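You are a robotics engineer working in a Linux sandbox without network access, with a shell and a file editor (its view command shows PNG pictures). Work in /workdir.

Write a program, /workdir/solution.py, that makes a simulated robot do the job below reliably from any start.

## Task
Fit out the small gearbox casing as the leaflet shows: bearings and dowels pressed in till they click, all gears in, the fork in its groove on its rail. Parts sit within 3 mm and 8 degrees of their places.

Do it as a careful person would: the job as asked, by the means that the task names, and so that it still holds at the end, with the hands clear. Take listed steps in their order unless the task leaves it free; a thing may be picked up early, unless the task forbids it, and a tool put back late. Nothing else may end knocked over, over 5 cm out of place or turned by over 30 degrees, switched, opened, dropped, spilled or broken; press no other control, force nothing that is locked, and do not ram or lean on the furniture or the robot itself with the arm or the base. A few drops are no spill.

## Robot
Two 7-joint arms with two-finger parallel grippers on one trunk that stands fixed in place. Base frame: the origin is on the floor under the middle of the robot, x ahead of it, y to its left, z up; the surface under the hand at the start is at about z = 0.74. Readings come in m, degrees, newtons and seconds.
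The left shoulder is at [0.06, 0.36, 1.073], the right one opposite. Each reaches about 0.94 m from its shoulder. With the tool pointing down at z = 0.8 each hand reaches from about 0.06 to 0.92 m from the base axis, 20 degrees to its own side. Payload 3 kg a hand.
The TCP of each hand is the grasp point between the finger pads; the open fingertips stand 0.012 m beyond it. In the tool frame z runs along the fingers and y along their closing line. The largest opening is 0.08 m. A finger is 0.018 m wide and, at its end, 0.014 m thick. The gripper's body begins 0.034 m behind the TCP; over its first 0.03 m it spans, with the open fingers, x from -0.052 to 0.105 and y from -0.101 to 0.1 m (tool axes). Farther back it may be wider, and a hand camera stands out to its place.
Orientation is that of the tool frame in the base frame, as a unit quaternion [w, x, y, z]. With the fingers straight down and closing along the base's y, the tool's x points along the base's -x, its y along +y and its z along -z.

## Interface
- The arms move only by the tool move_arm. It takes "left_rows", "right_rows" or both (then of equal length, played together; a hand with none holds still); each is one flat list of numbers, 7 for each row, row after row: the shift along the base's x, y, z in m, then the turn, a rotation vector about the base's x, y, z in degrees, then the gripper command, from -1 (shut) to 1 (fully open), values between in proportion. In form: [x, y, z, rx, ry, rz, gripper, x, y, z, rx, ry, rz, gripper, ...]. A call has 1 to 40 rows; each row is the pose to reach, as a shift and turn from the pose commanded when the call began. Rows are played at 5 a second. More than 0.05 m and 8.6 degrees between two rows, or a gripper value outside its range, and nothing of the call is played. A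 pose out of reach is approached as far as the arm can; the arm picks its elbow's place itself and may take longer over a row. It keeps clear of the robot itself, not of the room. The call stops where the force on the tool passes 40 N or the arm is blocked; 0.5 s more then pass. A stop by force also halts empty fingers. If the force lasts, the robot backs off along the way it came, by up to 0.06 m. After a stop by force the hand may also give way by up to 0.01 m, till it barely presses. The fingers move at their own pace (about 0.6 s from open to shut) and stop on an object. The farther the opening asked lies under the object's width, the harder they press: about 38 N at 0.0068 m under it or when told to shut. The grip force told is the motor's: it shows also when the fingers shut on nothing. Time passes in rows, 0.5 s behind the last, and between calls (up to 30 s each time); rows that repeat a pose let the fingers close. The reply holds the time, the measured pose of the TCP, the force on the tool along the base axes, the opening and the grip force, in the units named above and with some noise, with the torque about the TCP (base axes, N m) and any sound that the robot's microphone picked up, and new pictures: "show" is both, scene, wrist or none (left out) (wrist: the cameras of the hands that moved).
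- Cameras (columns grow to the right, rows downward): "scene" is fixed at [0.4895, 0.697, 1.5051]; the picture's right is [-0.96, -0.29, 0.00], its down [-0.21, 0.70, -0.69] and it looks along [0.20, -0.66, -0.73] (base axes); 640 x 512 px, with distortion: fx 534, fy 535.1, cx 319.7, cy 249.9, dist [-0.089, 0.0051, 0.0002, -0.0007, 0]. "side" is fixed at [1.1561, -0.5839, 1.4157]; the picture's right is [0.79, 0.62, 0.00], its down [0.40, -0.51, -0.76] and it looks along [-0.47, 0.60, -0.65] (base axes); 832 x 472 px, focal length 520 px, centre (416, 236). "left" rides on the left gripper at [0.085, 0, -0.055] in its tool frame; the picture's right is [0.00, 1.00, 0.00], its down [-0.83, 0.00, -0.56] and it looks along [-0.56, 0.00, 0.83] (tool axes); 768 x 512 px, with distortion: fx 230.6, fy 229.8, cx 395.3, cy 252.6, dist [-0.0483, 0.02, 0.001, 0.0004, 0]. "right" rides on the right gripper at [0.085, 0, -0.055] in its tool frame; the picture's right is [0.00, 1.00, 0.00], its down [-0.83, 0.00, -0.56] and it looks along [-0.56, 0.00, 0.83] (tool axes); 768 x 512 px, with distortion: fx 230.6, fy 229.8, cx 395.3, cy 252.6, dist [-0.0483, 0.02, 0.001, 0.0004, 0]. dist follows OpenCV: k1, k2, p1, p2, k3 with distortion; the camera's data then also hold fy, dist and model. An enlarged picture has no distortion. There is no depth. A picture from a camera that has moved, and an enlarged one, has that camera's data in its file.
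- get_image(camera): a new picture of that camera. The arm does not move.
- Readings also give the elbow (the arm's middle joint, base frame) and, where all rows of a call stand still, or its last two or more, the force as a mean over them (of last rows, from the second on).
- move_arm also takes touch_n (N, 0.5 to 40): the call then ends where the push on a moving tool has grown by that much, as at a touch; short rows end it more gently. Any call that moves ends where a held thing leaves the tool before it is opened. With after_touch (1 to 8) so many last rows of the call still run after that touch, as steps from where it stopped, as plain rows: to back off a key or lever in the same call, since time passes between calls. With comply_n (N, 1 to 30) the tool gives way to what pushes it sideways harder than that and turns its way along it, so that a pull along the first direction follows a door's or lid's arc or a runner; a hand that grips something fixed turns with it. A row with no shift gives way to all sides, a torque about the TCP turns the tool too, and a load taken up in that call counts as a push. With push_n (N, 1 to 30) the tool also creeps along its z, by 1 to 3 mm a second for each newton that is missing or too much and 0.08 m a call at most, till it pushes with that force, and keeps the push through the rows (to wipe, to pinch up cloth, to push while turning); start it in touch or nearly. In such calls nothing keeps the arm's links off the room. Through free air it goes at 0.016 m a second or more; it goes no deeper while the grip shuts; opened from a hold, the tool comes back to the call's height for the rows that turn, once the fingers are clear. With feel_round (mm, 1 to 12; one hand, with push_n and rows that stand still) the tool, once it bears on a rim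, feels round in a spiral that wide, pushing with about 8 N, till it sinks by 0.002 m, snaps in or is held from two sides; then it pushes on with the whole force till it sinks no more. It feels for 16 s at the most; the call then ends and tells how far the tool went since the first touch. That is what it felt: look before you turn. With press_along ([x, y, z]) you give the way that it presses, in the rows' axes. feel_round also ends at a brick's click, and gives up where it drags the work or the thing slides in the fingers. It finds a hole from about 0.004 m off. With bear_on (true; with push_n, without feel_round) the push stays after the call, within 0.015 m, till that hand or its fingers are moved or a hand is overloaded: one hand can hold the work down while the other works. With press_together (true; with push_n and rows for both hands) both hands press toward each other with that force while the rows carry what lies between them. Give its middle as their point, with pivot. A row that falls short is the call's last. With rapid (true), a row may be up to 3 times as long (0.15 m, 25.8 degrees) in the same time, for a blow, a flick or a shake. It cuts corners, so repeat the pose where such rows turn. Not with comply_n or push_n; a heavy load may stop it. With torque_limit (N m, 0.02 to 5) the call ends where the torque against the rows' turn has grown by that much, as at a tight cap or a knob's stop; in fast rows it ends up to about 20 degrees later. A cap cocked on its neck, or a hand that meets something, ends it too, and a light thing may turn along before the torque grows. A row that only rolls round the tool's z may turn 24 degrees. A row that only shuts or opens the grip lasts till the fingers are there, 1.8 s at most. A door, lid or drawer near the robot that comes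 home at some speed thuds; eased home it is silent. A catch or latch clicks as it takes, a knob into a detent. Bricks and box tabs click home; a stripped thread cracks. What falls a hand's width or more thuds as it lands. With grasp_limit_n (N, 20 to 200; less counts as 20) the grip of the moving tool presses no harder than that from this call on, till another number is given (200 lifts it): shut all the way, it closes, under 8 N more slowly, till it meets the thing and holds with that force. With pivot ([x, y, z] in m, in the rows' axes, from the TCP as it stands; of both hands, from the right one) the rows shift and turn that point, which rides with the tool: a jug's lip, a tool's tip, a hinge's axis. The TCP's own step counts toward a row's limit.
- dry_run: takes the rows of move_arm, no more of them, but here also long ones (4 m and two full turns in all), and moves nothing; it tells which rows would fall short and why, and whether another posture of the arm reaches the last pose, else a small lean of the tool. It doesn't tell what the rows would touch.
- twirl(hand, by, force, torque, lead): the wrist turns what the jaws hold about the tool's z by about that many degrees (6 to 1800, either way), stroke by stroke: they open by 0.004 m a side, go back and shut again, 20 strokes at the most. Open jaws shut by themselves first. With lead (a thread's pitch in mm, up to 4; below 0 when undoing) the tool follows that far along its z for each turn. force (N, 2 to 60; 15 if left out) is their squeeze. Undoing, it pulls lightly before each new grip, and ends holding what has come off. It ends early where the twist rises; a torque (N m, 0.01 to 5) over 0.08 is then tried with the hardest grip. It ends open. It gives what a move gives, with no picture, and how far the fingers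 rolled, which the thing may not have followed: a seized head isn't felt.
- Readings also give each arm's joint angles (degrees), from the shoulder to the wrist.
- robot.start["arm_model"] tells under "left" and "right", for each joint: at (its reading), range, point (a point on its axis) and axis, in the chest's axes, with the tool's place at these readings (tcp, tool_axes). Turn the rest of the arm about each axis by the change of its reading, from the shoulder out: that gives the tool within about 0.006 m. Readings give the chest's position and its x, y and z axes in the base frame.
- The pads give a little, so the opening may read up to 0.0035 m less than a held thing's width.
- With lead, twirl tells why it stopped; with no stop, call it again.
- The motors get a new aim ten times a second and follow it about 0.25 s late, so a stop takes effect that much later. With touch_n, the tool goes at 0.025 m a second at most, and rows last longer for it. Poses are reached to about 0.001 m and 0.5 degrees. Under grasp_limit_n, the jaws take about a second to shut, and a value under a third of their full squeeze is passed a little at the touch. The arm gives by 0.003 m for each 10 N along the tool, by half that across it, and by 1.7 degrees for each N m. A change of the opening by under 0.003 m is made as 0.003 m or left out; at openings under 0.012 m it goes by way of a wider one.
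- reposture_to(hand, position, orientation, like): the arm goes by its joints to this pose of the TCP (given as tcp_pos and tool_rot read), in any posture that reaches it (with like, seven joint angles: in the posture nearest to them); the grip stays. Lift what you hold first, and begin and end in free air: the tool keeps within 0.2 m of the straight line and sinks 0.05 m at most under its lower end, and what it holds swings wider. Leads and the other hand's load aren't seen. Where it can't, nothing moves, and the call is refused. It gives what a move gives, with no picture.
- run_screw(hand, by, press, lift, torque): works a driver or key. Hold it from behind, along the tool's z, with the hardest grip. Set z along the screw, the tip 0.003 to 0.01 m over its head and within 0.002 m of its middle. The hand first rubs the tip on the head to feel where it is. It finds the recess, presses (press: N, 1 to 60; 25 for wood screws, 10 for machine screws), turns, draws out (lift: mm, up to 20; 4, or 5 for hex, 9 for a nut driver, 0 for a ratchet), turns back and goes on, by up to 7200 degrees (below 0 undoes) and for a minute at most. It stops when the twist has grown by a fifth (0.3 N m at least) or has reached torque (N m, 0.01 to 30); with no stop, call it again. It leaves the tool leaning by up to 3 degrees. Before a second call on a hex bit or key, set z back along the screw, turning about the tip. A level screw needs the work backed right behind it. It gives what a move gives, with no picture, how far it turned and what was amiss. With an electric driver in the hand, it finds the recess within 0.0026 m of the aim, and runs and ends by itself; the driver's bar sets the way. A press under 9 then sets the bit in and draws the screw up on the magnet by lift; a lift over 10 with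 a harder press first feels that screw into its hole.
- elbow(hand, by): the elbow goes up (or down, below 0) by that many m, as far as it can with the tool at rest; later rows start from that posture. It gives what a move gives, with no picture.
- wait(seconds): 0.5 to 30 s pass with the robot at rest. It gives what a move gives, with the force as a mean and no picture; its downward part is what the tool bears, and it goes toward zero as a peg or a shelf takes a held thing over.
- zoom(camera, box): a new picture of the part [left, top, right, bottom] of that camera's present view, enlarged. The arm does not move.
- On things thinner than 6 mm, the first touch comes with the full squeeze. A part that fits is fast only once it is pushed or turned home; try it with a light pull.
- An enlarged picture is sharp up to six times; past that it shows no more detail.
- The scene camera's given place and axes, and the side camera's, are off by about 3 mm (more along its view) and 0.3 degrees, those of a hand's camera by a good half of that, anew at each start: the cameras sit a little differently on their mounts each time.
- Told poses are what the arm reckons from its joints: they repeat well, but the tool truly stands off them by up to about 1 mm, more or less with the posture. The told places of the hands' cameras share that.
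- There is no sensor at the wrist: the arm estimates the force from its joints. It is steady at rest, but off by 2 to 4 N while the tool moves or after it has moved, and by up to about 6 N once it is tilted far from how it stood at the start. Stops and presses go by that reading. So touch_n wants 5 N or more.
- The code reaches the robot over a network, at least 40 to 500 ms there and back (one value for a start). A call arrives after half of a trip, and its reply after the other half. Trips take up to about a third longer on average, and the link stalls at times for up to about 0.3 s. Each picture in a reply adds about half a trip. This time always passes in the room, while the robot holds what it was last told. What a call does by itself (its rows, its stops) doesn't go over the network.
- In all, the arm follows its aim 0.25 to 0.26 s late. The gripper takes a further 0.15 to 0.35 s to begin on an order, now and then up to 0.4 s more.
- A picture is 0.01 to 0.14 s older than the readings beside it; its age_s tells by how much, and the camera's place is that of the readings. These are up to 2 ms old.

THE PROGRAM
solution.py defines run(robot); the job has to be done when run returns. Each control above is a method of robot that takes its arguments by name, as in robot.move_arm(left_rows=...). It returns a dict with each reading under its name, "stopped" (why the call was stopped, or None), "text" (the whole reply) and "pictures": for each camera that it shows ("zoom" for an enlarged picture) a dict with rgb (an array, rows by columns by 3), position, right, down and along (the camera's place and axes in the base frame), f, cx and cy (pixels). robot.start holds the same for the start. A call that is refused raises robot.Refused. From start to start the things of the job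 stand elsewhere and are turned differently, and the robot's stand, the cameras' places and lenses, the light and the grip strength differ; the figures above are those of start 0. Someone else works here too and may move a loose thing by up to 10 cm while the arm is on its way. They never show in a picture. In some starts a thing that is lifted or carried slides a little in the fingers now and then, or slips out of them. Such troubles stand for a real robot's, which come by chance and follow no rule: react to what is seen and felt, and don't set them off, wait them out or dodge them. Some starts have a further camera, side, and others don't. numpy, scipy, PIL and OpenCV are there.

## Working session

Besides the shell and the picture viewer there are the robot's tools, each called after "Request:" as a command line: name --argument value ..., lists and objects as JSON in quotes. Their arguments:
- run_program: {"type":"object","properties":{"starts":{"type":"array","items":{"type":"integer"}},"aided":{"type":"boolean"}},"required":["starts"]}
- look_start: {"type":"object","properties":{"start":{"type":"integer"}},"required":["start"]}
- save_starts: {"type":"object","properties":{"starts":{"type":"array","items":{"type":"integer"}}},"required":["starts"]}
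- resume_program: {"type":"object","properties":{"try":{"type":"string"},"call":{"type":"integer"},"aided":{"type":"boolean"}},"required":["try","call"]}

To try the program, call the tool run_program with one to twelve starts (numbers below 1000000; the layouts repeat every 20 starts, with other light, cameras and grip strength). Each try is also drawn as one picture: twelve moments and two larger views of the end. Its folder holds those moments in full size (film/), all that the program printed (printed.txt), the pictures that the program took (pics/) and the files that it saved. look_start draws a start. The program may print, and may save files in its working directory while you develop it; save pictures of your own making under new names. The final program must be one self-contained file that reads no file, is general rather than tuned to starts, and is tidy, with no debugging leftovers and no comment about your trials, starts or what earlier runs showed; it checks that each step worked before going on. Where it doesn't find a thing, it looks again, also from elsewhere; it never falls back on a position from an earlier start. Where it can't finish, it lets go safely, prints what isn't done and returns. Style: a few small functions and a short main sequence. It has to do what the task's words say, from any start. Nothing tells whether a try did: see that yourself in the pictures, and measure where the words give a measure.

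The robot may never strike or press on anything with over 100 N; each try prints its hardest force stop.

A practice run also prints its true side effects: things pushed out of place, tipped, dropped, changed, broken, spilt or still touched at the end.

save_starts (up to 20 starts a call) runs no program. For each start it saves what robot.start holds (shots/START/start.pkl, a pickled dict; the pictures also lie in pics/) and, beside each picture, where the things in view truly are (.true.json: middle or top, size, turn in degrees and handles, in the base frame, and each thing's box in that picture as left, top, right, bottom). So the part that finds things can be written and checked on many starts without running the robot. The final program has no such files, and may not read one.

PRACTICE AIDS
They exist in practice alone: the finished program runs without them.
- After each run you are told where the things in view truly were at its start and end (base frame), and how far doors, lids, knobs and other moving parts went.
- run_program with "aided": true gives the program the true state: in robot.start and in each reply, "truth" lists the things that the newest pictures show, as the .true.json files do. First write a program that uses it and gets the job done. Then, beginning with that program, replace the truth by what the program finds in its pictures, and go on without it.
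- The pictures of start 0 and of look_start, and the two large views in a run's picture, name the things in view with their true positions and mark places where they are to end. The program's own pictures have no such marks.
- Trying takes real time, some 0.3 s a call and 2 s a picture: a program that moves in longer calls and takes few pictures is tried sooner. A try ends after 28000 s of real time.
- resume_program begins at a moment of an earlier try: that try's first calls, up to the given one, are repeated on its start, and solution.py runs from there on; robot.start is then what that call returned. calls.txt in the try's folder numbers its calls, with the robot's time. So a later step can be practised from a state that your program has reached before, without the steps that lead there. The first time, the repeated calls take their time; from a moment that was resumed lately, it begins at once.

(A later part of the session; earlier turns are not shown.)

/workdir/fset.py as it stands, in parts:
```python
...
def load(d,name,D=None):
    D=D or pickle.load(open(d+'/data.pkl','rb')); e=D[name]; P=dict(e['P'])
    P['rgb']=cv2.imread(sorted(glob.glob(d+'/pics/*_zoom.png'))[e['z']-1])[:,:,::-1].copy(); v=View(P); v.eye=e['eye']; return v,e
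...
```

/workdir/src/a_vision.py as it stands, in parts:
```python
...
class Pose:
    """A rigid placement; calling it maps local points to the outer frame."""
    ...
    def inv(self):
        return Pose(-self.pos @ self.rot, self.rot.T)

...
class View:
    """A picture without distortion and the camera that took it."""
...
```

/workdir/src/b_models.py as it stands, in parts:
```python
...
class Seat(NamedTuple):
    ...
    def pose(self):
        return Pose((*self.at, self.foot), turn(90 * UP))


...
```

```bash
cd /workdir && cat > t1.py <<'E'
from fset import *
for d in sorted(glob.glob('runs/012*')):
    D=pickle.load(open(d+'/data.pkl','rb')); out={0:[],1:[]}
    for n,e in D.items():
        if 'tools' not in e: continue
        P=dict(e['P'],rgb=np.zeros((4,4,3),np.uint8)); t=View(P).tool
        k=int(np.argmin([np.linalg.norm(p[0]-t.pos) for p in e['tools']])); p=Pose(*e['tools'][k])
        out[k].append([*t.inv()(p.pos),*(p.pos-t.pos),*Rotation.from_matrix(t.rot.T@p.rot).as_rotvec(degrees=True)])
    for k in out:
        if out[k]: print(d,k,len(out[k]),np.mean(out[k],0).round(2),np.std(out[k],0).round(2))
E
python t1.py;  show(){ grep -v " pic " runs/$1/log.txt | awk -v a=$2 -v b=$3 '$1>=a && $1<=b' | sed 's/  */ /g' | cut -c1-${4:-260}; }; show 014_start21 455 745 170
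```

```text
runs/012_start0 0 1 [ 1.05 -0.51  0.87 -1.05 -0.52 -0.86 -0.04  0.07  0.  ] [0. 0. 0. 0. 0. 0. 0. 0. 0.]
runs/012_start14 0 19 [-0.12 -0.31  0.48  0.   -0.72 -0.54  0.    0.03 -0.07] [0.26 0.66 0.23 0.16 0.15 0.19 0.05 0.06 0.03]
runs/012_start14 1 43 [-0.44  0.39 -0.12  0.24  0.75  0.15  0.01  0.04 -0.08] [0.44 0.41 0.2  0.2  0.17 0.2  0.06 0.05 0.08]
runs/012_start19 0 19 [-0.61 -0.1   0.28  0.66 -0.3  -0.29 -0.03 -0.08  0.  ] [0.15 0.41 0.2  0.17 0.14 0.2  0.07 0.05 0.03]
runs/012_start19 1 43 [ 0.08  0.34 -0.22 -0.31  0.48  0.24  0.02 -0.05 -0.02] [0.41 0.29 0.26 0.14 0.18 0.25 0.06 0.05 0.05]
 455 mv l 18 touch_n at (575.2 -33.0 858.2) err (0.26 -0.64 0.12) 0.00 F (0.90 1.10 2.60) w 9.00 
 456 mv l 1 touch_n at (575.2 -33.0 858.2) err (0.26 -0.54 0.32) 0.00 F (0.90 1.20 2.60) w 9.00 
 456 depth (0.00 0.00 0.00)
 459 check 1.30 (-0.04 0.95 1.03) 0.76
 459 check est (575.1 -32.6 817.6) tilt 0.76 low 13.98 est-true (0.06 0.40 0.59) true tilt 1.00
 459 ===== far dowel
 462 seen dowel 1.08 (26.6 -345.2 5.1) t89; dowel 1.07 (-50.3 -242.9 15.5) t91
 462 plan none
 465 close dowel 1.00 (-0.48 0.32 1.89) 90.25
 465 part est (524.1 -187.4 757.5) tilt 90.00 low 1.04 est-true (0.12 0.58 0.49) true tilt 90.00
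 473 mv l 6 touch_n at (524.1 -187.4 765.0) err (0.26 -0.82 0.24) 0.00 F (1.00 1.40 1.00) w 29.60 
 479 mv l 6 touch_n at (545.1 -164.8 764.4) err (0.07 -0.32 0.05) 0.00 F (-1.20 0.40 3.50) w 21.20 
 482 ===== far dowel
 490 seen dowel 1.12 (26.0 -345.7 5.5) t90
 490 plan none
 493 close dowel 1.03 (-0.16 0.20 0.74) 89.56
 493 part est (600.9 -290.3 746.2) tilt 90.00 low 1.72 est-true (-0.06 -0.34 1.17) true tilt 90.00
 501 mv r 6 touch_n at (601.0 -290.3 753.6) err (0.14 0.10 -0.04) 0.00 F (0.10 -0.20 -0.80) w 30.20 
 507 mv r 6 touch_n at (585.2 -244.8 764.4) err (-0.46 -0.04 0.95) 0.00 F (-1.60 -0.50 2.20) w 21.60 
 510 ===== far dowel
 519 seen dowel 1.08 (9.7 -300.1 16.3) t89; dowel 0.99 (-30.0 -220.4 16.3) t91
 519 plan 3.2 l pick(y-28 t6) place(y-120 t85) -> near boss contact 12.0
 522 close dowel 1.04 (0.03 0.43 1.23) 90.08
 522 part est (545.1 -164.8 757.4) tilt 90.00 low 0.98 est-true (0.08 0.21 0.43) true tilt 90.00
 522 plan 3.0 l pick(y-28 t10) place(y-120 t80) -> near boss contact 13.0
 526 mv l 6 touch_n at (538.9 -161.5 766.5) err (0.11 -0.78 0.34) 0.00 F (-0.30 1.00 1.50) w 16.50 
 534 hold 1.07 shift (0.06 0.03 0.21) rot (0.00 0.25 0.00) w 8.40
 534 hand est (519.6 -47.9 851.1) tilt 0.25 low 89.44 est-true (-0.36 0.11 0.06) true tilt 180.00
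 534 refit (0.13 0.52 0.46) 0.24 0.11 0.45
 538 mv l 8 touch_n at (514.8 -56.2 823.1) err (-0.08 -0.91 0.06) 0.00 F (-0.20 -0.20 -1.00) w 8.40 
 538 hold 1.06 shift (0.09 0.01 0.21) rot (0.00 0.07 0.00) w 8.40
 538 hand est (519.1 -48.7 816.9) tilt 0.00 low 54.77 est-true (0.15 0.29 0.85) true tilt 180.00
 538 refit (0.07 -0.02 0.06) 0.19 0.04 0.44
 540 over est (519.3 -48.4 809.4) tilt 0.00 low 47.25
 542 mv l 6 touch_n at (514.7 -56.9 809.2) err (-0.18 -0.79 2.23) 0.00 F (1.40 -0.70 9.0) w 8.50 
 551 mv l 5 push_n,feel_round,press_along at (513.6 -56.4 806.9) err (-1.10 0.50 -2.30) 0.00 F (0.80 -0.40 0.90) w 8.50 the left tool went since the first touch: [-0.0012
 551 depth (-1.28 -0.29 -0.07)
 554 check 0.63 (0.12 0.78 1.24) 1.28
 554 check est (519.5 -47.6 797.0) tilt 1.28 low 34.79 est-true (1.45 0.35 -2.99) true tilt 180.00
 554 ===== far dowel
 561 seen dowel 0.73 (-56.2 -104.4 58.3) t3
 561 plan 1.1 l pick(y15 t11) place(y15 t10) -> far dowel contact 10.5
 565 close dowel 1.10 (-0.22 0.80 1.74) 1.63
 565 part est (517.9 -48.2 800.6) tilt 0.00 low 38.47 est-true (-0.06 -0.22 0.59) true tilt 180.00
 565 plan 1.0 l pick(y-120 t0) place(y-120 t0) -> far dowel contact 6.5
 574 mv l 6 touch_n at (517.9 -48.2 815.7) err (-0.64 -0.48 -0.01) 0.00 F (-0.40 -0.30 -0.20) w 16.30 
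 579 hold 0.71 shift (-0.46 0.10 -0.57) rot (0.08 -0.05 -0.25) w 8.90
 579 hand est (637.0 142.6 850.1) tilt 0.00 low 87.95 est-true (0.04 0.64 0.09) true tilt 179.00
 579 refit (0.30 -0.01 -0.02) -0.38 0.25 0.49
 585 mv l 8 touch_n at (636.8 141.5 832.0) err (0.72 0.45 -0.44) 0.00 F (-0.20 0.30 1.80) w 8.90 
 585 hold 0.85 shift (-0.13 0.08 0.10) rot (0.08 -0.12 -0.02) w 8.90
 585 hand est (637.8 142.8 816.4) tilt 0.00 low 54.27 est-true (-0.20 0.82 0.39) true tilt 179.00
 585 refit (0.15 0.05 0.32) -0.32 0.18 0.44
 587 over est (637.2 141.9 809.7) tilt 0.00 low 47.24
 589 mv l 8 touch_n at (637.3 140.7 816.6) err (0.56 -0.75 5.1) 0.00 F (0.00 1.80 13.5) w 8.80 
 596 mv l 5 push_n,feel_round,press_along at (635.3 140.6 813.1) err (-2.00 -0.10 -3.50) 0.00 F (-1.70 -0.10 2.90) w 8.80 the left tool went since the first touch: [-0.00
 596 depth (-1.44 -0.85 1.63)
 600 check 1.10 (-1.03 -0.31 3.15) 1.71
 600 check est (636.2 141.5 798.5) tilt 1.71 low 35.96 est-true (0.21 0.55 0.52) true tilt 178.00
 600 ===== far dowel
 606 seen dowel 0.72 (61.4 85.5 59.3) t4
 606 plan 0.8 l pick(y0 t4) place(y15 t0) -> far dowel contact 11.0
 609 close dowel 0.94 (-0.93 0.14 -0.44) 2.96
 609 part est (635.9 141.4 798.3) tilt 0.00 low 35.87 est-true (-0.06 0.40 0.29) true tilt 178.00
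 609 plan 0.6 l pick(y-0 t0) place(y15 t0) -> far dowel contact 11.5
 613 mv l 6 touch_n at (635.9 141.4 808.8) err (0.56 -1.00 0.33) 0.00 F (-0.20 1.00 2.10) w 15.70 
 616 mv l 6 at (637.2 141.9 862.2) err (0.16 -0.75 0.15) 0.00 F (1.20 0.90 1.80) w 8.80 heard: pop
 616 hold 0.81 shift (-0.01 0.02 -0.64) rot (0.01 -0.75 0.02) w 8.80
 616 hand est (637.6 141.8 851.5) tilt 0.93 low 88.99 est-true (0.64 0.80 0.49) true tilt 177.00
 616 refit (-1.40 0.23 -0.19) 0.01 0.16 0.53
 621 mv l 8 touch_n at (635.9 142.1 827.6) err (0.26 -0.29 -0.80) 0.00 F (0.70 -0.10 1.90) w 8.80 
 621 hold 0.95 shift (-0.01 0.01 -0.05) rot (-0.01 -0.70 -0.02) w 8.80
 621 hand est (636.1 142.2 816.0) tilt 0.10 low 53.71 est-true (0.11 0.21 -0.02) true tilt 178.00
 621 refit (-0.18 -0.04 -0.06) 0.06 0.12 0.54
 623 over est (635.7 142.0 809.4) tilt 0.00 low 47.25
 626 mv l 8 touch_n at (636.1 142.0 812.9) err (0.25 -0.05 4.73) 0.00 F (-2.80 1.80 10.3) w 8.80 
 634 mv l 5 push_n,feel_round,press_along at (633.9 141.5 811.5) err (-2.20 -0.50 -1.40) 0.00 F (1.10 0.10 2.80) w 8.90 the left tool went since the first touch: [-0.0023
 634 depth (-1.95 -0.55 3.33)
 634 !! again: the dowel did not go in
 637 hold 0.56 shift (0.20 -0.00 0.61) rot (0.00 0.06 0.01) w 8.90
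 637 hand est (635.9 141.9 852.4) tilt 0.00 low 90.15 est-true (-0.11 -0.12 0.38) true tilt 171.00
 637 refit (0.21 -0.04 -0.06) 0.06 0.08 0.54
 641 mv l 8 touch_n at (635.9 141.9 826.9) err (-0.26 0.65 -0.22) 0.00 F (0.00 0.10 1.30) w 8.90 
 641 hold 0.60 shift (0.17 -0.01 -0.04) rot (0.00 -0.25 0.00) w 8.90
 641 hand est (635.7 142.8 816.4) tilt 0.00 low 54.29 est-true (-0.32 -0.22 -0.58) true tilt 171.00
 641 refit (-0.31 -0.08 -0.12) 0.01 0.13 0.52
 643 over est (635.6 141.9 809.3) tilt 0.00 low 47.24
 646 mv l 7 touch_n at (635.0 141.3 815.9) err (-0.42 -0.51 7.9) 0.00 F (-0.70 2.10 1.60) w 8.90 stopped in row 6 (left hand): the force on the tool changed by as much as
 647 mv l 5 touch_n at (635.0 141.3 815.8) err (-0.42 -0.51 7.8) 0.00 F (-0.30 0.80 2.40) w 8.90 stopped in row 4 (left hand): the force on the tool changed by as much as
 649 mv l 5 touch_n at (634.9 141.3 815.8) err (-0.52 -0.51 7.8) 0.00 F (-0.20 1.20 1.70) w 8.90 stopped in row 4 (left hand): the force on the tool changed by as much as
 650 mv l 5 touch_n at (635.4 141.5 816.3) err (-0.02 -0.31 8.3) 0.00 F (-1.10 0.10 4.70) w 8.90 stopped in row 4 (left hand): the force on the tool changed by as much as
 657 mv l 5 push_n,feel_round,press_along at (634.0 141.5 811.2) err (-1.40 0.00 -5.1) 0.00 F (-0.60 -1.10 3.70) w 8.90 the left tool went since the first touch: [-0.0014
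 657 depth (-1.42 -0.31 3.18)
 657 !! again: the dowel did not go in
 660 hold 0.54 shift (0.03 -0.01 0.00) rot (-0.00 0.14 0.01) w 8.90
 660 hand est (635.6 142.5 851.3) tilt 0.00 low 89.20 est-true (-0.38 0.48 0.25) true tilt 171.00
 660 refit (0.18 -0.06 0.07) 0.08 0.11 0.54
 665 mv l 8 touch_n at (635.6 141.7 827.0) err (0.12 -0.59 -0.27) 0.00 F (-0.50 -0.50 1.20) w 8.90 
 665 hold 0.60 shift (-0.07 -0.06 0.01) rot (-0.00 0.16 0.02) w 8.90
 665 hand est (635.7 141.6 816.3) tilt 0.00 low 54.14 est-true (-0.28 0.56 0.26) true tilt 171.00
 665 refit (-0.21 0.22 0.28) 0.05 0.12 0.55
 667 over est (635.6 142.0 809.7) tilt 0.00 low 47.23
 669 mv l 7 touch_n at (634.9 141.6 815.9) err (-0.53 -0.27 7.5) 0.00 F (-2.00 2.20 2.20) w 8.90 stopped in row 6 (left hand): the force on the tool changed by as much as
 670 mv l 5 touch_n at (635.0 141.3 816.0) err (-0.43 -0.57 7.6) 0.00 F (0.10 -0.30 0.50) w 8.90 stopped in row 4 (left hand): the force on the tool changed by as much as
 672 mv l 5 touch_n at (635.0 141.1 816.0) err (-0.43 -0.77 7.6) 0.00 F (-0.20 0.30 1.70) w 8.90 stopped in row 4 (left hand): the force on the tool changed by as much as
 673 mv l 5 touch_n at (634.9 141.1 815.9) err (-0.53 -0.77 7.5) 0.00 F (0.10 0.90 2.60) w 8.90 stopped in row 4 (left hand): the force on the tool changed by as much as 
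 680 mv l 5 push_n,feel_round,press_along at (633.4 141.3 811.7) err (-1.50 0.20 -4.20) 0.00 F (-0.70 -1.40 2.80) w 8.90 the left tool went since the first touch: [-0.001
 680 depth (-2.03 -0.57 3.29)
 680 !! again: the dowel did not go in
 680 !! the dowel did not go in
 687 mv l 15 touch_n at (636.1 142.2 816.9) err (0.16 0.80 8.1) 0.00 F (-0.40 0.00 2.20) w 8.90 stopped in row 14 (left hand): the force on the tool changed by as much as
 689 mv l 4 touch_n at (636.0 141.8 816.7) err (0.06 0.40 7.9) 0.00 F (-1.60 0.00 1.60) w 8.90 stopped in row 3 (left hand): the force on the tool changed by as much as w
 690 mv l 4 touch_n at (636.0 141.9 816.8) err (0.06 0.50 8.0) 0.00 F (-0.80 -0.80 2.20) w 8.90 stopped in row 3 (left hand): the force on the tool changed by as much as 
 692 mv l 4 touch_n at (636.0 141.8 816.8) err (0.06 0.40 8.0) 0.00 F (0.60 -0.10 1.40) w 8.90 stopped in row 3 (left hand): the force on the tool changed by as much as w
 694 ===== far dowel
 696 seen dowel 0.77 (56.5 85.1 66.0) t0
 696 plan 0.8 l pick(y-0 t0) place(y15 t0) -> far dowel contact 14.5
 700 close dowel 0.65 (-4.18 0.22 -2.91) 0.00
 700 part est (625.7 141.2 803.0) tilt 0.00 low 40.42 est-true (0.73 0.16 2.03) true tilt 91.00
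 700 plan 0.8 l pick(y15 t0) place(y-0 t0) -> far dowel contact 14.5
 704 mv l 6 touch_n at (625.8 141.4 810.1) err (0.46 -0.24 -0.25) 0.00 F (0.00 1.20 1.60) w 15.50 
 708 hold 0.68 shift (0.20 -0.38 0.92) rot (-0.02 -0.25 -0.07) w 8.80
 708 hand est (636.2 141.3 852.7) tilt 0.00 low 89.76 est-true (2.15 0.31 0.67) true tilt 96.00
 708 refit (0.13 -0.15 -0.11) 0.10 0.15 0.53
 712 mv l 8 touch_n at (635.3 141.5 824.7) err (-0.17 0.08 0.06) 0.00 F (0.50 1.20 0.90) w 8.80 
 712 hold 0.33 shift (-0.29 -0.35 1.41) rot (-0.07 -0.06 0.01) w 8.80
 712 hand est (635.2 141.8 817.7) tilt 0.00 low 53.68 est-true (2.20 0.84 0.69) true tilt 96.00
 712 refit (0.05 0.29 -0.05) 0.08 0.20 0.52
 714 over est (635.6 141.9 813.4) tilt 0.00 low 47.42
 717 mv l 7 touch_n at (635.5 141.7 810.4) err (0.14 -0.61 -0.14) 0.00 F (-0.50 0.60 0.70) w 8.80 
 717 depth (0.00 0.00 0.00)
 720 check 0.66 (0.72 -1.56 2.80) 0.24
 720 check est (636.4 140.7 797.9) tilt 0.24 low 35.73 est-true (3.45 0.67 -3.06) true tilt 89.00
 720 ===== far dowel
 722 seen dowel 0.74 (66.0 83.9 57.2) t4
 722 plan 0.7 l pick(y5 t4) place(y-15 t0) -> far dowel contact 10.5
 725 close dowel 0.56 (-1.08 0.43 -0.81) 3.13
 725 part est (639.2 140.6 795.3) tilt 0.00 low 33.16 est-true (6.2 0.64 -5.7) true tilt 89.00
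 725 plan 0.6 l pick(y0 t0) place(y-15 t0) -> far dowel contact 9.0
 729 mv l 6 touch_n at (639.2 140.6 808.0) err (0.12 -0.94 0.26) 0.00 F (1.00 -0.70 2.40) w 16.20 
 733 hold 0.59 shift (0.05 0.06 -0.63) rot (0.02 -0.44 0.03) w 8.60
 733 hand est (635.8 142.7 850.7) tilt 0.50 low 88.48 est-true (5.8 -1.33 -5.3) true tilt 90.00
 733 refit (-0.08 -0.09 -0.27) 0.03 0.20 0.51
 738 mv l 8 touch_n at (635.6 142.1 829.5) err (0.47 -0.68 -0.69) 0.00 F (0.00 1.10 0.10) w 8.60 
 738 hold 0.67 shift (0.09 0.01 -0.16) rot (0.01 -0.26 0.01) w 8.60
 738 hand est (636.3 141.7 815.9) tilt 0.00 low 54.00 est-true (6.3 -1.30 -6.1) true tilt 91.00
 738 refit (0.12 -0.11 0.24) 0.08 0.13 0.50
 740 over est (635.8 142.0 809.4) tilt 0.00 low 47.25
 742 mv l 8 touch_n at (635.7 142.0 809.1) err (-0.28 0.24 0.60) 0.00 F (1.50 0.80 2.10) w 8.60 
 742 depth (0.00 0.00 0.00)
 745 check 0.82 (-0.25 0.40 -0.75) 0.29
 745 check est (635.5 142.4 794.4) tilt 0.29 low 32.17 est-true (6.5 -1.57 -6.6) true tilt 90.00
```

```bash
cd /workdir && cat > show.sh <<'E'
#!/bin/bash
grep -v " pic " runs/$1/log.txt | awk -v a=$2 -v b=$3 '$1>=a && $1<=b' | sed 's/  */ /g; s/the force on the tool changed by as much as was asked.*/touch/; s/; the commanded pose.*//; s/stopped in row/stop/' | cut -c1-${4:-200}
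E
chmod +x show.sh; ./show.sh 014_start29 290 335 330; echo; ./show.sh 014_start39 398 416 330; echo;  ./show.sh 014_start39 125 142; ./show.sh 014_start39 252 270
```

```text
 290 check 0.88 (0.05 -0.42 0.39) 0.77
 290 check est (481.4 82.9 774.0) tilt 0.77 low 9.04 est-true (-0.57 -0.14 1.04) true tilt 0.00
 290 ===== final drive wheel
 294 seen final drive wheel 1.08 (-146.4 299.4 47.5) t7
 294 plan 2.0 l pick(y-152 t17) place(y-150 t10) -> final drive wheel contact 16.0
 302 mv l 5 at (375.0 405.0 858.2) err (1.64 0.23 -0.65) 0.00 F (0.60 -0.40 -0.80) w 23.60 
 303 close final drive wheel 0.89 (-0.01 1.08 0.49) 7.39
 303 part est (376.8 405.3 786.4) tilt 7.33 low -21.49 est-true (-1.22 0.33 -1.63) true tilt 7.00
 303 plan 1.5 l pick(y-162 t17) place(y-165 t10) -> final drive wheel contact 16.0
 308 mv l 6 touch_n at (372.9 405.1 816.6) err (0.60 -0.41 -0.32) 0.00 F (-0.10 0.00 -0.60) w 23.60 
 314 mv l 17 at (483.7 223.1 904.0) err (-40.6 65.8 12.3) 2.64 F (0.90 -0.10 -8.0) w 16.80 left hand out of reach, approached as far as the arm can: row 12 (row 12: joint 5, 6 at its end (1 is at the shoulder); short by 0.02 m and 1.0 degree
 315 mv l 9 at (487.9 215.3 903.8) err (-36.4 58.0 12.1) 2.76 F (-0.40 -0.10 -7.5) w 16.80 left hand out of reach, approached as far as the arm can: row 2 (row 2: joint 5, 6 at its end (1 is at the shoulder); short by 0.011 m and 1.0 degrees
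 315 !! again: the hand did not get where it was to go
 317 mv l 4 at (487.8 215.1 909.8) err (-0.10 -0.20 -9.0) 0.00 F (-1.00 -0.30 -7.2) w 16.80 left hand out of reach, approached as far as the arm can: row 2 (row 2: joint 5, 6 at its end (1 is at the shoulder); short by 0.004 m and 1.0 degrees
 318 mv l 4 at (492.6 206.2 909.3) err (-31.7 48.9 17.6) 3.96 F (0.40 0.70 -6.3) w 16.80 left hand out of reach, approached as far as the arm can: row 1 (row 1: joint 5, 6 at its end (1 is at the shoulder); short by 0.013 m and 1.0 degrees
 319 mv l 8 at (496.4 198.8 909.4) err (-27.9 41.5 17.7) 4.29 F (1.60 1.20 -6.2) w 16.80 left hand out of reach, approached as far as the arm can: row 2 (row 2: joint 5, 6 at its end (1 is at the shoulder); short by 0.01 m and 2.0 degrees)
 319 !! again: the hand did not get where it was to go
 320 mv l 4 at (495.7 199.1 915.3) err (-0.70 0.30 -9.1) 0.00 F (0.80 -0.10 -6.7) w 16.80 left hand out of reach, approached as far as the arm can: row 2 (row 2: joint 5, 6 at its end (1 is at the shoulder); short by 0.004 m and 1.0 degrees
 321 mv l 3 at (498.4 194.7 913.3) err (-25.9 37.4 21.6) 5.02 F (0.10 0.00 -6.5) w 16.80 left hand out of reach, approached as far as the arm can: row 1 (row 1: joint 5, 6 at its end (1 is at the shoulder); short by 0.022 m and 2.0 degrees
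 322 mv l 7 at (500.1 190.4 912.1) err (-24.2 33.1 20.4) 5.22 F (-0.40 0.40 -6.5) w 16.80 left hand out of reach, approached as far as the arm can: row 1 (row 1: joint 5, 6 at its end (1 is at the shoulder); short by 0.004 m and 1.0 degrees
 322 !! again: the hand did not get where it was to go
 322 !! the hand did not get where it was to go
 323 mv l 3 at (500.0 190.8 918.8) err (-0.10 0.40 -3.30) 0.00 F (0.90 0.00 -6.2) w 16.80 left hand out of reach, approached as far as the arm can: row 2 (row 2: joint 5, 6 at its end (1 is at the shoulder); short by 0.004 m and 1.0 degrees
 330 mv l 15 touch_n at (372.6 405.0 834.2) err (-0.30 -0.11 17.6) 0.00 F (-0.50 -0.10 -8.5) w 16.80 stop 10 (left hand): touch
 332 mv l 7 touch_n at (372.9 404.4 834.7) err (0.00 -0.71 18.1) 0.00 F (-0.50 -0.10 -6.5) w 16.80 stop 2 (left hand): touch
 333 mv l 8 touch_n at (373.0 404.8 835.0) err (0.10 -0.31 18.4) 0.00 F (-0.50 0.70 -6.3) w 16.80 stop 2 (left hand): touch

 399 mv r 4 touch_n at (524.5 -161.1 838.6) err (0.16 -0.32 0.07) 0.00 F (2.40 1.10 1.10) w 20.60 
 403 mv r 16 touch_n at (524.5 -133.1 838.6) err (0.17 -0.52 -0.63) 0.00 F (1.00 0.80 -0.30) w 20.60 
 406 check 0.92 (-0.29 1.14 -0.06) 2.19
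 406 check est (524.0 -111.7 824.6) tilt 2.19 low 52.72 est-true (-1.04 0.28 -1.38) true tilt 2.00
 406 ===== selector rail
 410 mv r 13 at (465.2 108.2 965.6) err (3.39 -8.4 -1.58) 2.73 F (2.10 1.40 0.20) w 79.50 right hand out of reach, approached as far as the arm can: row 12 (row 12: joint 1 at its end (1 is at the shoulder); short by 0.009 m and 3.0 degrees
 410 mv r 2 at (465.0 107.8 965.3) err (3.19 -8.8 -1.88) 2.81 F (2.50 1.50 1.10) w 79.50 right hand out of reach, approached as far as the arm can: row 1 (row 1: joint 1 at its end (1 is at the shoulder); short by 0.009 m and 3.0 degrees)
 410 !! the hand did not get where it was to go
 410 ===== selector rail
 411 mv r 2 at (465.0 107.8 965.3) err (3.19 -8.8 -1.88) 2.81 F (2.50 1.50 1.00) w 79.50 right hand out of reach, approached as far as the arm can: row 1 (row 1: joint 1 at its end (1 is at the shoulder); short by 0.01 m and 3.0 degrees)
 412 mv r 2 at (465.0 107.8 965.3) err (3.19 -8.8 -1.88) 2.81 F (2.60 1.30 1.00) w 79.50 right hand out of reach, approached as far as the arm can: row 1 (row 1: joint 1 at its end (1 is at the shoulder); short by 0.01 m and 3.0 degrees)
 412 !! the hand did not get where it was to go
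 412 ===== selector rail
 413 mv r 2 at (465.0 107.8 965.3) err (3.19 -8.8 -1.88) 2.81 F (2.50 1.30 0.80) w 79.50 right hand out of reach, approached as far as the arm can: row 1 (row 1: joint 1 at its end (1 is at the shoulder); short by 0.01 m and 3.0 degrees)
 414 mv r 2 at (465.0 107.8 965.3) err (3.19 -8.8 -1.88) 2.81 F (2.60 1.30 0.80) w 79.50 right hand out of reach, approached as far as the arm can: row 1 (row 1: joint 1 at its end (1 is at the shoulder); short by 0.01 m and 3.0 degrees)
 414 !! the hand did not get where it was to go
 414 ===== selector rail
 414 mv r 2 at (465.0 107.8 965.3) err (3.19 -8.8 -1.88) 2.81 F (2.50 1.30 0.90) w 79.50 right hand out of reach, approached as far as the arm can: row 1 (row 1: joint 1 at its end (1 is at the shoulder); short by 0.01 m and 3.0 degrees)
 415 mv r 2 at (465.0 107.8 965.3) err (3.19 -8.8 -1.88) 2.81 F (2.70 1.30 0.90) w 79.50 right hand out of reach, approached as far as the arm can: row 1 (row 1: joint 1 at its end (1 is at the shoulder); short by 0.01 m and 3.0 degrees)
 415 !! the hand did not get where it was to go
 415 ===== selector rail
 416 mv r 2 at (465.0 107.8 965.3) err (3.19 -8.8 -1.88) 2.81 F (2.50 1.40 1.10) w 79.50 right hand out of reach, approached as far as the arm can: row 1 (row 1: joint 1 at its end (1 is at the shoulder); short by 0.01 m and 3.0 degrees)

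 129 hold 0.99 shift (-0.08 0.01 -0.34) rot (0.09 -0.36 0.12) w 38.90
 129 hand est (525.0 6.9 827.4) tilt 0.31 low 61.91 est-true (0.05 -0.14 0.40) true tilt 0.00
 129 refit (-0.25 0.33 -0.34) -0.09 0.08 0.58
 132 mv r 8 touch_n at (525.0 8.0 803.9) err (0.58 0.25 -0.16) 0.00 F (0.90 1.70 -0.30) w 38.90 
 132 hold 1.07 shift (0.07 0.01 -0.06) rot (0.09 -0.06 0.06) w 38.90
 132 hand est (525.2 8.5 791.8) tilt 0.00 low 26.68 est-true (-0.83 0.48 -0.23) true tilt 0.00
 132 refit (-0.35 -0.19 -0.03) -0.18 0.17 0.62
 133 over est (524.6 7.6 785.0) tilt 0.00 low 19.94
 135 mv r 6 touch_n at (524.7 7.7 788.6) err (0.31 -0.59 1.06) 0.00 F (-0.20 1.60 2.60) w 38.90 
 135 depth (0.00 0.00 0.00)
 137 mv r 4 at (524.9 7.2 809.6) err (0.21 -0.49 -21.0) 0.00 F (1.40 1.70 0.70) w 43.50 stop 2 (right hand): the held thing left the tool
 137 check 1.27 (-0.35 0.09 1.63) 0.42
 137 check est (524.3 7.8 775.4) tilt 0.42 low 10.29 est-true (-0.71 0.78 0.42) true tilt 0.00
 141 mv r 5 touch_n at (524.6 7.7 793.3) err (0.27 -0.35 0.61) 0.00 F (-0.40 0.10 0.60) w 0.00 
 253 close final drive wheel 0.86 (-0.35 0.05 0.62) 0.24
 253 part est (379.4 263.3 786.3) tilt 0.00 low -3.31 est-true (0.43 0.30 -0.73) true tilt 0.00
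 253 plan 0.3 r pick(y-0 t0) place(y-0 t0) -> final drive wheel contact 16.0
 257 mv r 6 touch_n at (379.4 263.3 816.8) err (0.07 0.30 -0.17) 0.00 F (0.80 0.80 1.80) w 24.10 
 262 hold 0.89 shift (0.03 -0.01 0.53) rot (-0.03 0.16 0.02) w 17.10
 262 hand est (523.9 8.2 860.4) tilt 0.25 low 64.74 est-true (-0.11 0.20 -0.64) true tilt 0.00
 262 refit (-0.18 0.00 -0.08) -0.08 0.22 0.52
 266 mv r 8 touch_n at (525.7 6.6 855.5) err (1.23 -0.94 0.03) 0.00 F (-0.50 0.30 -6.1) w 17.10 
 266 !! again: the final drive wheel met something over its seat
 268 hold 0.90 shift (-0.02 -0.00 0.04) rot (-0.02 -0.01 0.01) w 17.10
 268 hand est (523.6 8.3 860.8) tilt 0.00 low 65.23 est-true (-0.36 0.27 -1.24) true tilt 1.00
 268 refit (0.39 0.10 0.01) -0.07 0.24 0.53
```

```bash
cd /workdir && ./show.sh 014_start23 250 500 230; echo ...; ./show.sh 014_start23 800 1010 230
```

```text
 252 check 0.89 (0.13 -0.08 -0.92) 0.72
 252 check est (675.3 107.7 796.0) tilt 0.72 low 0.48 est-true (0.28 0.70 -1.04) true tilt 0.00
 252 ===== layshaft
 254 seen layshaft 0.96 (14.7 170.1 65.7) t1
 254 plan 0.4 l pick(y0 t1) place(y0 t0) -> layshaft contact 16.0
 258 close layshaft 0.81 (0.37 0.07 0.14) 1.28
 258 part est (689.7 225.6 792.1) tilt 0.00 low -18.32 est-true (-0.34 0.64 1.06) true tilt 0.00
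 258 plan 0.3 l pick(y0 t0) place(y0 t0) -> layshaft contact 15.5
 262 mv l 6 touch_n at (689.7 225.6 824.6) err (-0.06 0.05 -0.16) 0.00 F (1.10 0.70 0.80) w 19.90 
 265 mv l 14 at (689.5 225.5 919.6) err (14.2 169.7 24.7) 0.00 F (-1.40 0.90 0.70) w 0.00 stop 5 (left hand): the held thing left the tool
 265 !! again: the hand was stopped on its way
 265 !! the hand was stopped on its way
 268 ===== layshaft
 269 seen layshaft 0.72 (128.5 68.6 50.8) t20; selector rail 0.73 (133.2 129.0 3.57) t92; selector rail 0.71 (76.4 24.3 14.1) t91; selector rail 0.65 (36.4 103.9 100.3) t1; dowel 0.66 (201.0 78.6 11.0) t7
 293 seen selector rail 1.13 (-95.0 160.0 99.9) t0; selector rail 0.74 (10.0 168.7 121.4) t2; dowel 0.73 (-0.60 201.8 42.5) t9
 308 seen selector rail 1.02 (-96.0 159.7 99.3) t0; selector rail 0.93 (132.2 128.9 4.26) t91; layshaft 0.72 (14.7 205.9 63.0) t56; layshaft 0.68 (142.5 87.3 50.3) t19; layshaft 0.67 (28.3 100.1 50.7) t58; dowel 0.70 (24.6 258.3 4
 327 seen dowel 0.83 (243.0 145.4 11.8) t7; selector rail 0.67 (63.4 34.8 10.9) t93; selector rail 0.69 (238.3 -2.90 5.3) t90; layshaft 0.66 (137.2 61.0 51.1) t19; layshaft 0.65 (138.7 -15.4 50.8) t22
 327 plan 0.7 l pick(y-12 t9) place(y-15 t10) -> layshaft contact 16.0
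 334 close layshaft 0.54 (0.41 -1.26 1.09) 18.02
 334 part est (817.2 114.8 778.6) tilt 17.84 low 1.31 est-true (127.2 -135.2 -15.4) true tilt 53.00
 334 plan 0.6 l pick(y-13 t8) place(y-15 t10) -> layshaft contact 16.0
 338 mv l 6 touch_n at (807.5 117.0 809.5) err (-0.67 -0.62 0.56) 0.00 F (0.70 1.50 0.70) w 19.90 
 339 !! the fingers missed the layshaft
 342 ===== layshaft
 344 seen selector rail 0.84 (75.4 27.5 15.5) t90; layshaft 0.73 (128.4 68.6 50.6) t20; dowel 0.71 (8.5 193.9 37.7) t77; selector rail 0.68 (-0.57 178.8 121.9) t4
 366 seen selector rail 1.15 (-95.4 160.2 99.1) t0; selector rail 0.74 (10.1 168.8 121.3) t2; layshaft 0.66 (134.1 62.8 51.0) t19; selector rail 0.67 (220.8 135.4 9.1) t86; dowel 0.72 (-0.63 201.9 42.2) t10
 378 seen selector rail 1.02 (-96.2 159.2 98.5) t0; selector rail 0.94 (133.3 128.0 2.60) t92; drive shaft 0.70 (-55.1 42.1 39.1) t85; layshaft 0.75 (14.9 205.8 63.0) t56; layshaft 0.70 (28.4 100.3 50.8) t58; layshaft 0.67 (143.0 
 394 seen dowel 0.66 (9.4 183.3 42.6) t0
 400 seen drive shaft 0.67 (228.8 25.6 21.0) t87
 411 seen layshaft 0.66 (8.0 96.9 60.8) t20; dowel 0.70 (9.8 182.0 42.7) t8
 411 plan 0.6 l pick(y-139 t0) place(y-135 t20) -> layshaft contact 16.5
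 423 close layshaft 0.38 (3.35 -0.67 -1.88) 20.45
 423 !! the layshaft is no longer where it was seen
 425 ===== layshaft
 430 seen selector rail 0.82 (75.1 27.2 15.6) t90; layshaft 0.73 (128.1 68.7 50.8) t20; dowel 0.67 (30.1 186.1 36.5) t101; dowel 0.68 (5.5 192.9 42.5) t9
 451 seen selector rail 1.17 (-95.6 160.3 98.5) t0; selector rail 0.74 (8.9 169.1 120.4) t3; dowel 0.77 (3.79 201.0 42.2) t9; selector rail 0.68 (220.2 135.6 8.9) t87; selector rail 0.67 (2.50 168.8 120.1) t1
 464 seen selector rail 1.05 (-96.5 159.2 98.5) t1; selector rail 0.92 (132.7 128.3 3.11) t92; drive shaft 0.66 (-55.3 41.4 38.2) t86; layshaft 0.71 (14.5 205.8 62.8) t56; layshaft 0.69 (28.3 100.1 50.7) t58; layshaft 0.68 (142.6 
 482 seen selector rail 0.81 (239.3 -5.2 6.0) t89; dowel 0.90 (243.7 144.9 11.8) t7; selector rail 0.71 (62.6 39.6 13.0) t93; layshaft 0.66 (155.4 -31.1 30.8) t60; layshaft 0.65 (136.8 60.5 50.5) t20
 482 plan 0.7 l pick(y-9 t10) place(y-15 t10) -> layshaft contact 16.0
 490 close layshaft 0.51 (1.51 -1.39 0.88) 19.67
 490 part est (819.0 114.6 777.9) tilt 20.30 low 0.90 est-true (129.0 -135.4 -16.1) true tilt 53.00
 490 plan 0.7 l pick(y-7 t10) place(y0 t10) -> layshaft contact 16.0
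 493 mv l 6 touch_n at (807.8 115.9 808.4) err (-0.56 -0.51 -0.07) 0.00 F (0.70 1.50 1.40) w 19.90 
 495 !! the fingers missed the layshaft
 498 ===== layshaft
 500 seen layshaft 0.72 (128.0 68.7 50.9) t21; selector rail 0.73 (76.0 26.4 14.3) t91; selector rail 0.70 (132.9 129.1 3.28) t92; selector rail 0.68 (6.0 183.1 120.5) t2; dowel 0.70 (4.63 192.2 43.0) t3
...
 811 seen 
 811 !! no layshaft was found
 820 ===== layshaft
 826 seen selector rail 0.78 (75.0 27.2 16.1) t90; layshaft 0.72 (129.4 68.5 50.7) t21; selector rail 0.75 (133.1 128.9 3.65) t92; dowel 0.74 (4.36 191.6 43.2) t9; dowel 0.70 (30.5 186.2 35.0) t106
 851 seen selector rail 1.16 (-96.1 160.7 97.8) t0; selector rail 0.92 (10.4 109.9 100.4) t6; selector rail 0.78 (8.2 168.7 121.6) t4; dowel 0.75 (11.1 185.7 42.9) t14; dowel 0.75 (-0.58 202.5 41.1) t9
 864 seen selector rail 1.04 (-97.1 158.9 97.9) t0; selector rail 0.91 (132.3 128.8 3.93) t92; drive shaft 0.67 (-56.0 39.6 40.3) t83; layshaft 0.71 (14.6 205.9 63.1) t56; layshaft 0.69 (28.3 100.2 51.0) t59; layshaft 0.68 (142.9 
 885 seen dowel 0.90 (240.0 144.0 14.7) t7; selector rail 0.73 (239.4 -3.42 4.33) t90; selector rail 0.70 (62.2 38.8 13.1) t93
 898 seen drive shaft 0.71 (10.8 201.0 51.5) t87; layshaft 0.77 (13.5 -10.0 69.8) t20; layshaft 0.76 (45.5 -8.7 72.2) t2; layshaft 0.72 (-11.9 7.2 71.6) t19; layshaft 0.72 (9.8 97.5 71.3) t20; layshaft 0.66 (37.1 28.2 70.2) t20; s
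 930 seen layshaft 0.69 (-16.5 -5.6 72.6) t21
 937 seen selector rail 1.09 (-96.1 161.9 98.2) t0; layshaft 0.79 (14.5 203.5 63.2) t57; selector rail 0.75 (74.3 82.2 16.2) t89; selector rail 0.69 (71.4 41.1 14.8) t90
 952 seen layshaft 1.04 (15.1 206.4 62.5) t54; selector rail 1.06 (-96.8 158.7 98.5) t0
 952 plan 2.7 l pick(y-88 t1) place(y-150 t55) -> layshaft contact 14.0
 957 close layshaft 0.72 (0.08 -0.36 -0.16) 54.05
 957 part est (690.2 250.4 794.0) tilt 53.47 low -5.73 est-true (0.19 0.38 -0.03) true tilt 53.00
 957 plan 2.6 l pick(y-89 t2) place(y-150 t55) -> layshaft contact 14.0
 961 mv l 6 touch_n at (689.6 276.5 813.3) err (-0.83 -0.09 -0.52) 0.00 F (0.40 -0.60 1.20) w 19.60 
 968 hold 1.00 shift (0.33 0.01 -0.38) rot (-0.01 0.23 0.02) w 13.60
 968 hand est (675.0 55.6 862.2) tilt 0.21 low 64.82 est-true (1.00 0.56 0.23) true tilt 0.00
 968 refit (0.25 0.36 0.46) 0.17 0.05 0.58
 972 mv l 8 touch_n at (675.8 56.4 860.7) err (-0.23 -0.47 -0.73) 0.00 F (-0.30 0.90 -4.10) w 13.60 
 972 hold 1.01 shift (-0.04 -0.01 -0.37) rot (-0.00 0.30 0.00) w 13.60
 972 hand est (675.6 56.0 826.9) tilt 0.00 low 29.03 est-true (0.63 1.01 -1.10) true tilt 0.00
 972 refit (-0.11 -0.08 -0.36) 0.17 0.10 0.56
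 973 over est (675.4 56.1 820.5) tilt 0.00 low 23.00
 975 mv l 8 touch_n at (675.7 56.2 839.8) err (0.07 -0.05 0.39) 0.00 F (0.40 -2.40 -3.70) w 13.60 
 975 depth (0.00 0.00 0.00)
 978 check 1.12 (0.15 -0.21 -0.51) 0.46
 978 check est (675.5 56.0 798.5) tilt 0.46 low 0.95 est-true (0.49 0.96 -0.52) true tilt 0.00
 978 ===== reverse gear
 988 seen selector fork 1.00 (61.5 -297.6 28.4) t19; reverse gear 0.97 (45.0 -193.0 25.3) t0; selector rail 0.75 (129.8 -282.4 3.42) t91
 988 plan 1.4 r pick(y-0 t0) place(y30 t0) -> reverse gear contact 8.5
 993 mv r 4 at (722.4 -136.9 810.4) err (1.58 -0.27 0.57) 0.00 F (-0.90 1.10 -1.30) w 39.90 
 994 close reverse gear 0.81 (0.21 0.18 -0.76) 0.49
 994 part est (721.1 -136.5 759.0) tilt 0.00 low 0.52 est-true (-0.93 1.50 1.00) true tilt 0.00
 994 plan 1.3 r pick(y-0 t0) place(y30 t0) -> reverse gear contact 9.0
 998 mv r 6 touch_n at (722.4 -136.7 767.2) err (1.33 -0.20 0.20) 0.00 F (-0.20 0.20 -0.80) w 39.90 
 1002 hold 0.49 shift (0.45 -0.00 0.71) rot (0.00 0.58 -0.01) w 32.50
 1002 hand est (708.5 10.6 870.2) tilt 0.07 low 103.65 est-true (-1.46 0.59 1.21) true tilt 0.00
 1002 refit (-1.42 0.16 -0.01) 0.06 0.22 0.50
 1006 mv r 8 touch_n at (710.2 9.9 843.2) err (1.31 -0.74 0.63) 0.00 F (-0.40 1.20 0.10) w 32.50 
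 1006 !! again: the reverse gear met something over its seat
 1009 hold 0.50 shift (0.16 0.01 -0.13) rot (0.00 0.11 0.00) w 32.50
 1009 hand est (706.9 10.4 869.9) tilt 0.00 low 103.30 est-true (-1.10 0.43 0.88) true tilt 0.00
 1009 refit (-0.16 -0.09 0.05) 0.04 0.22 0.50
```

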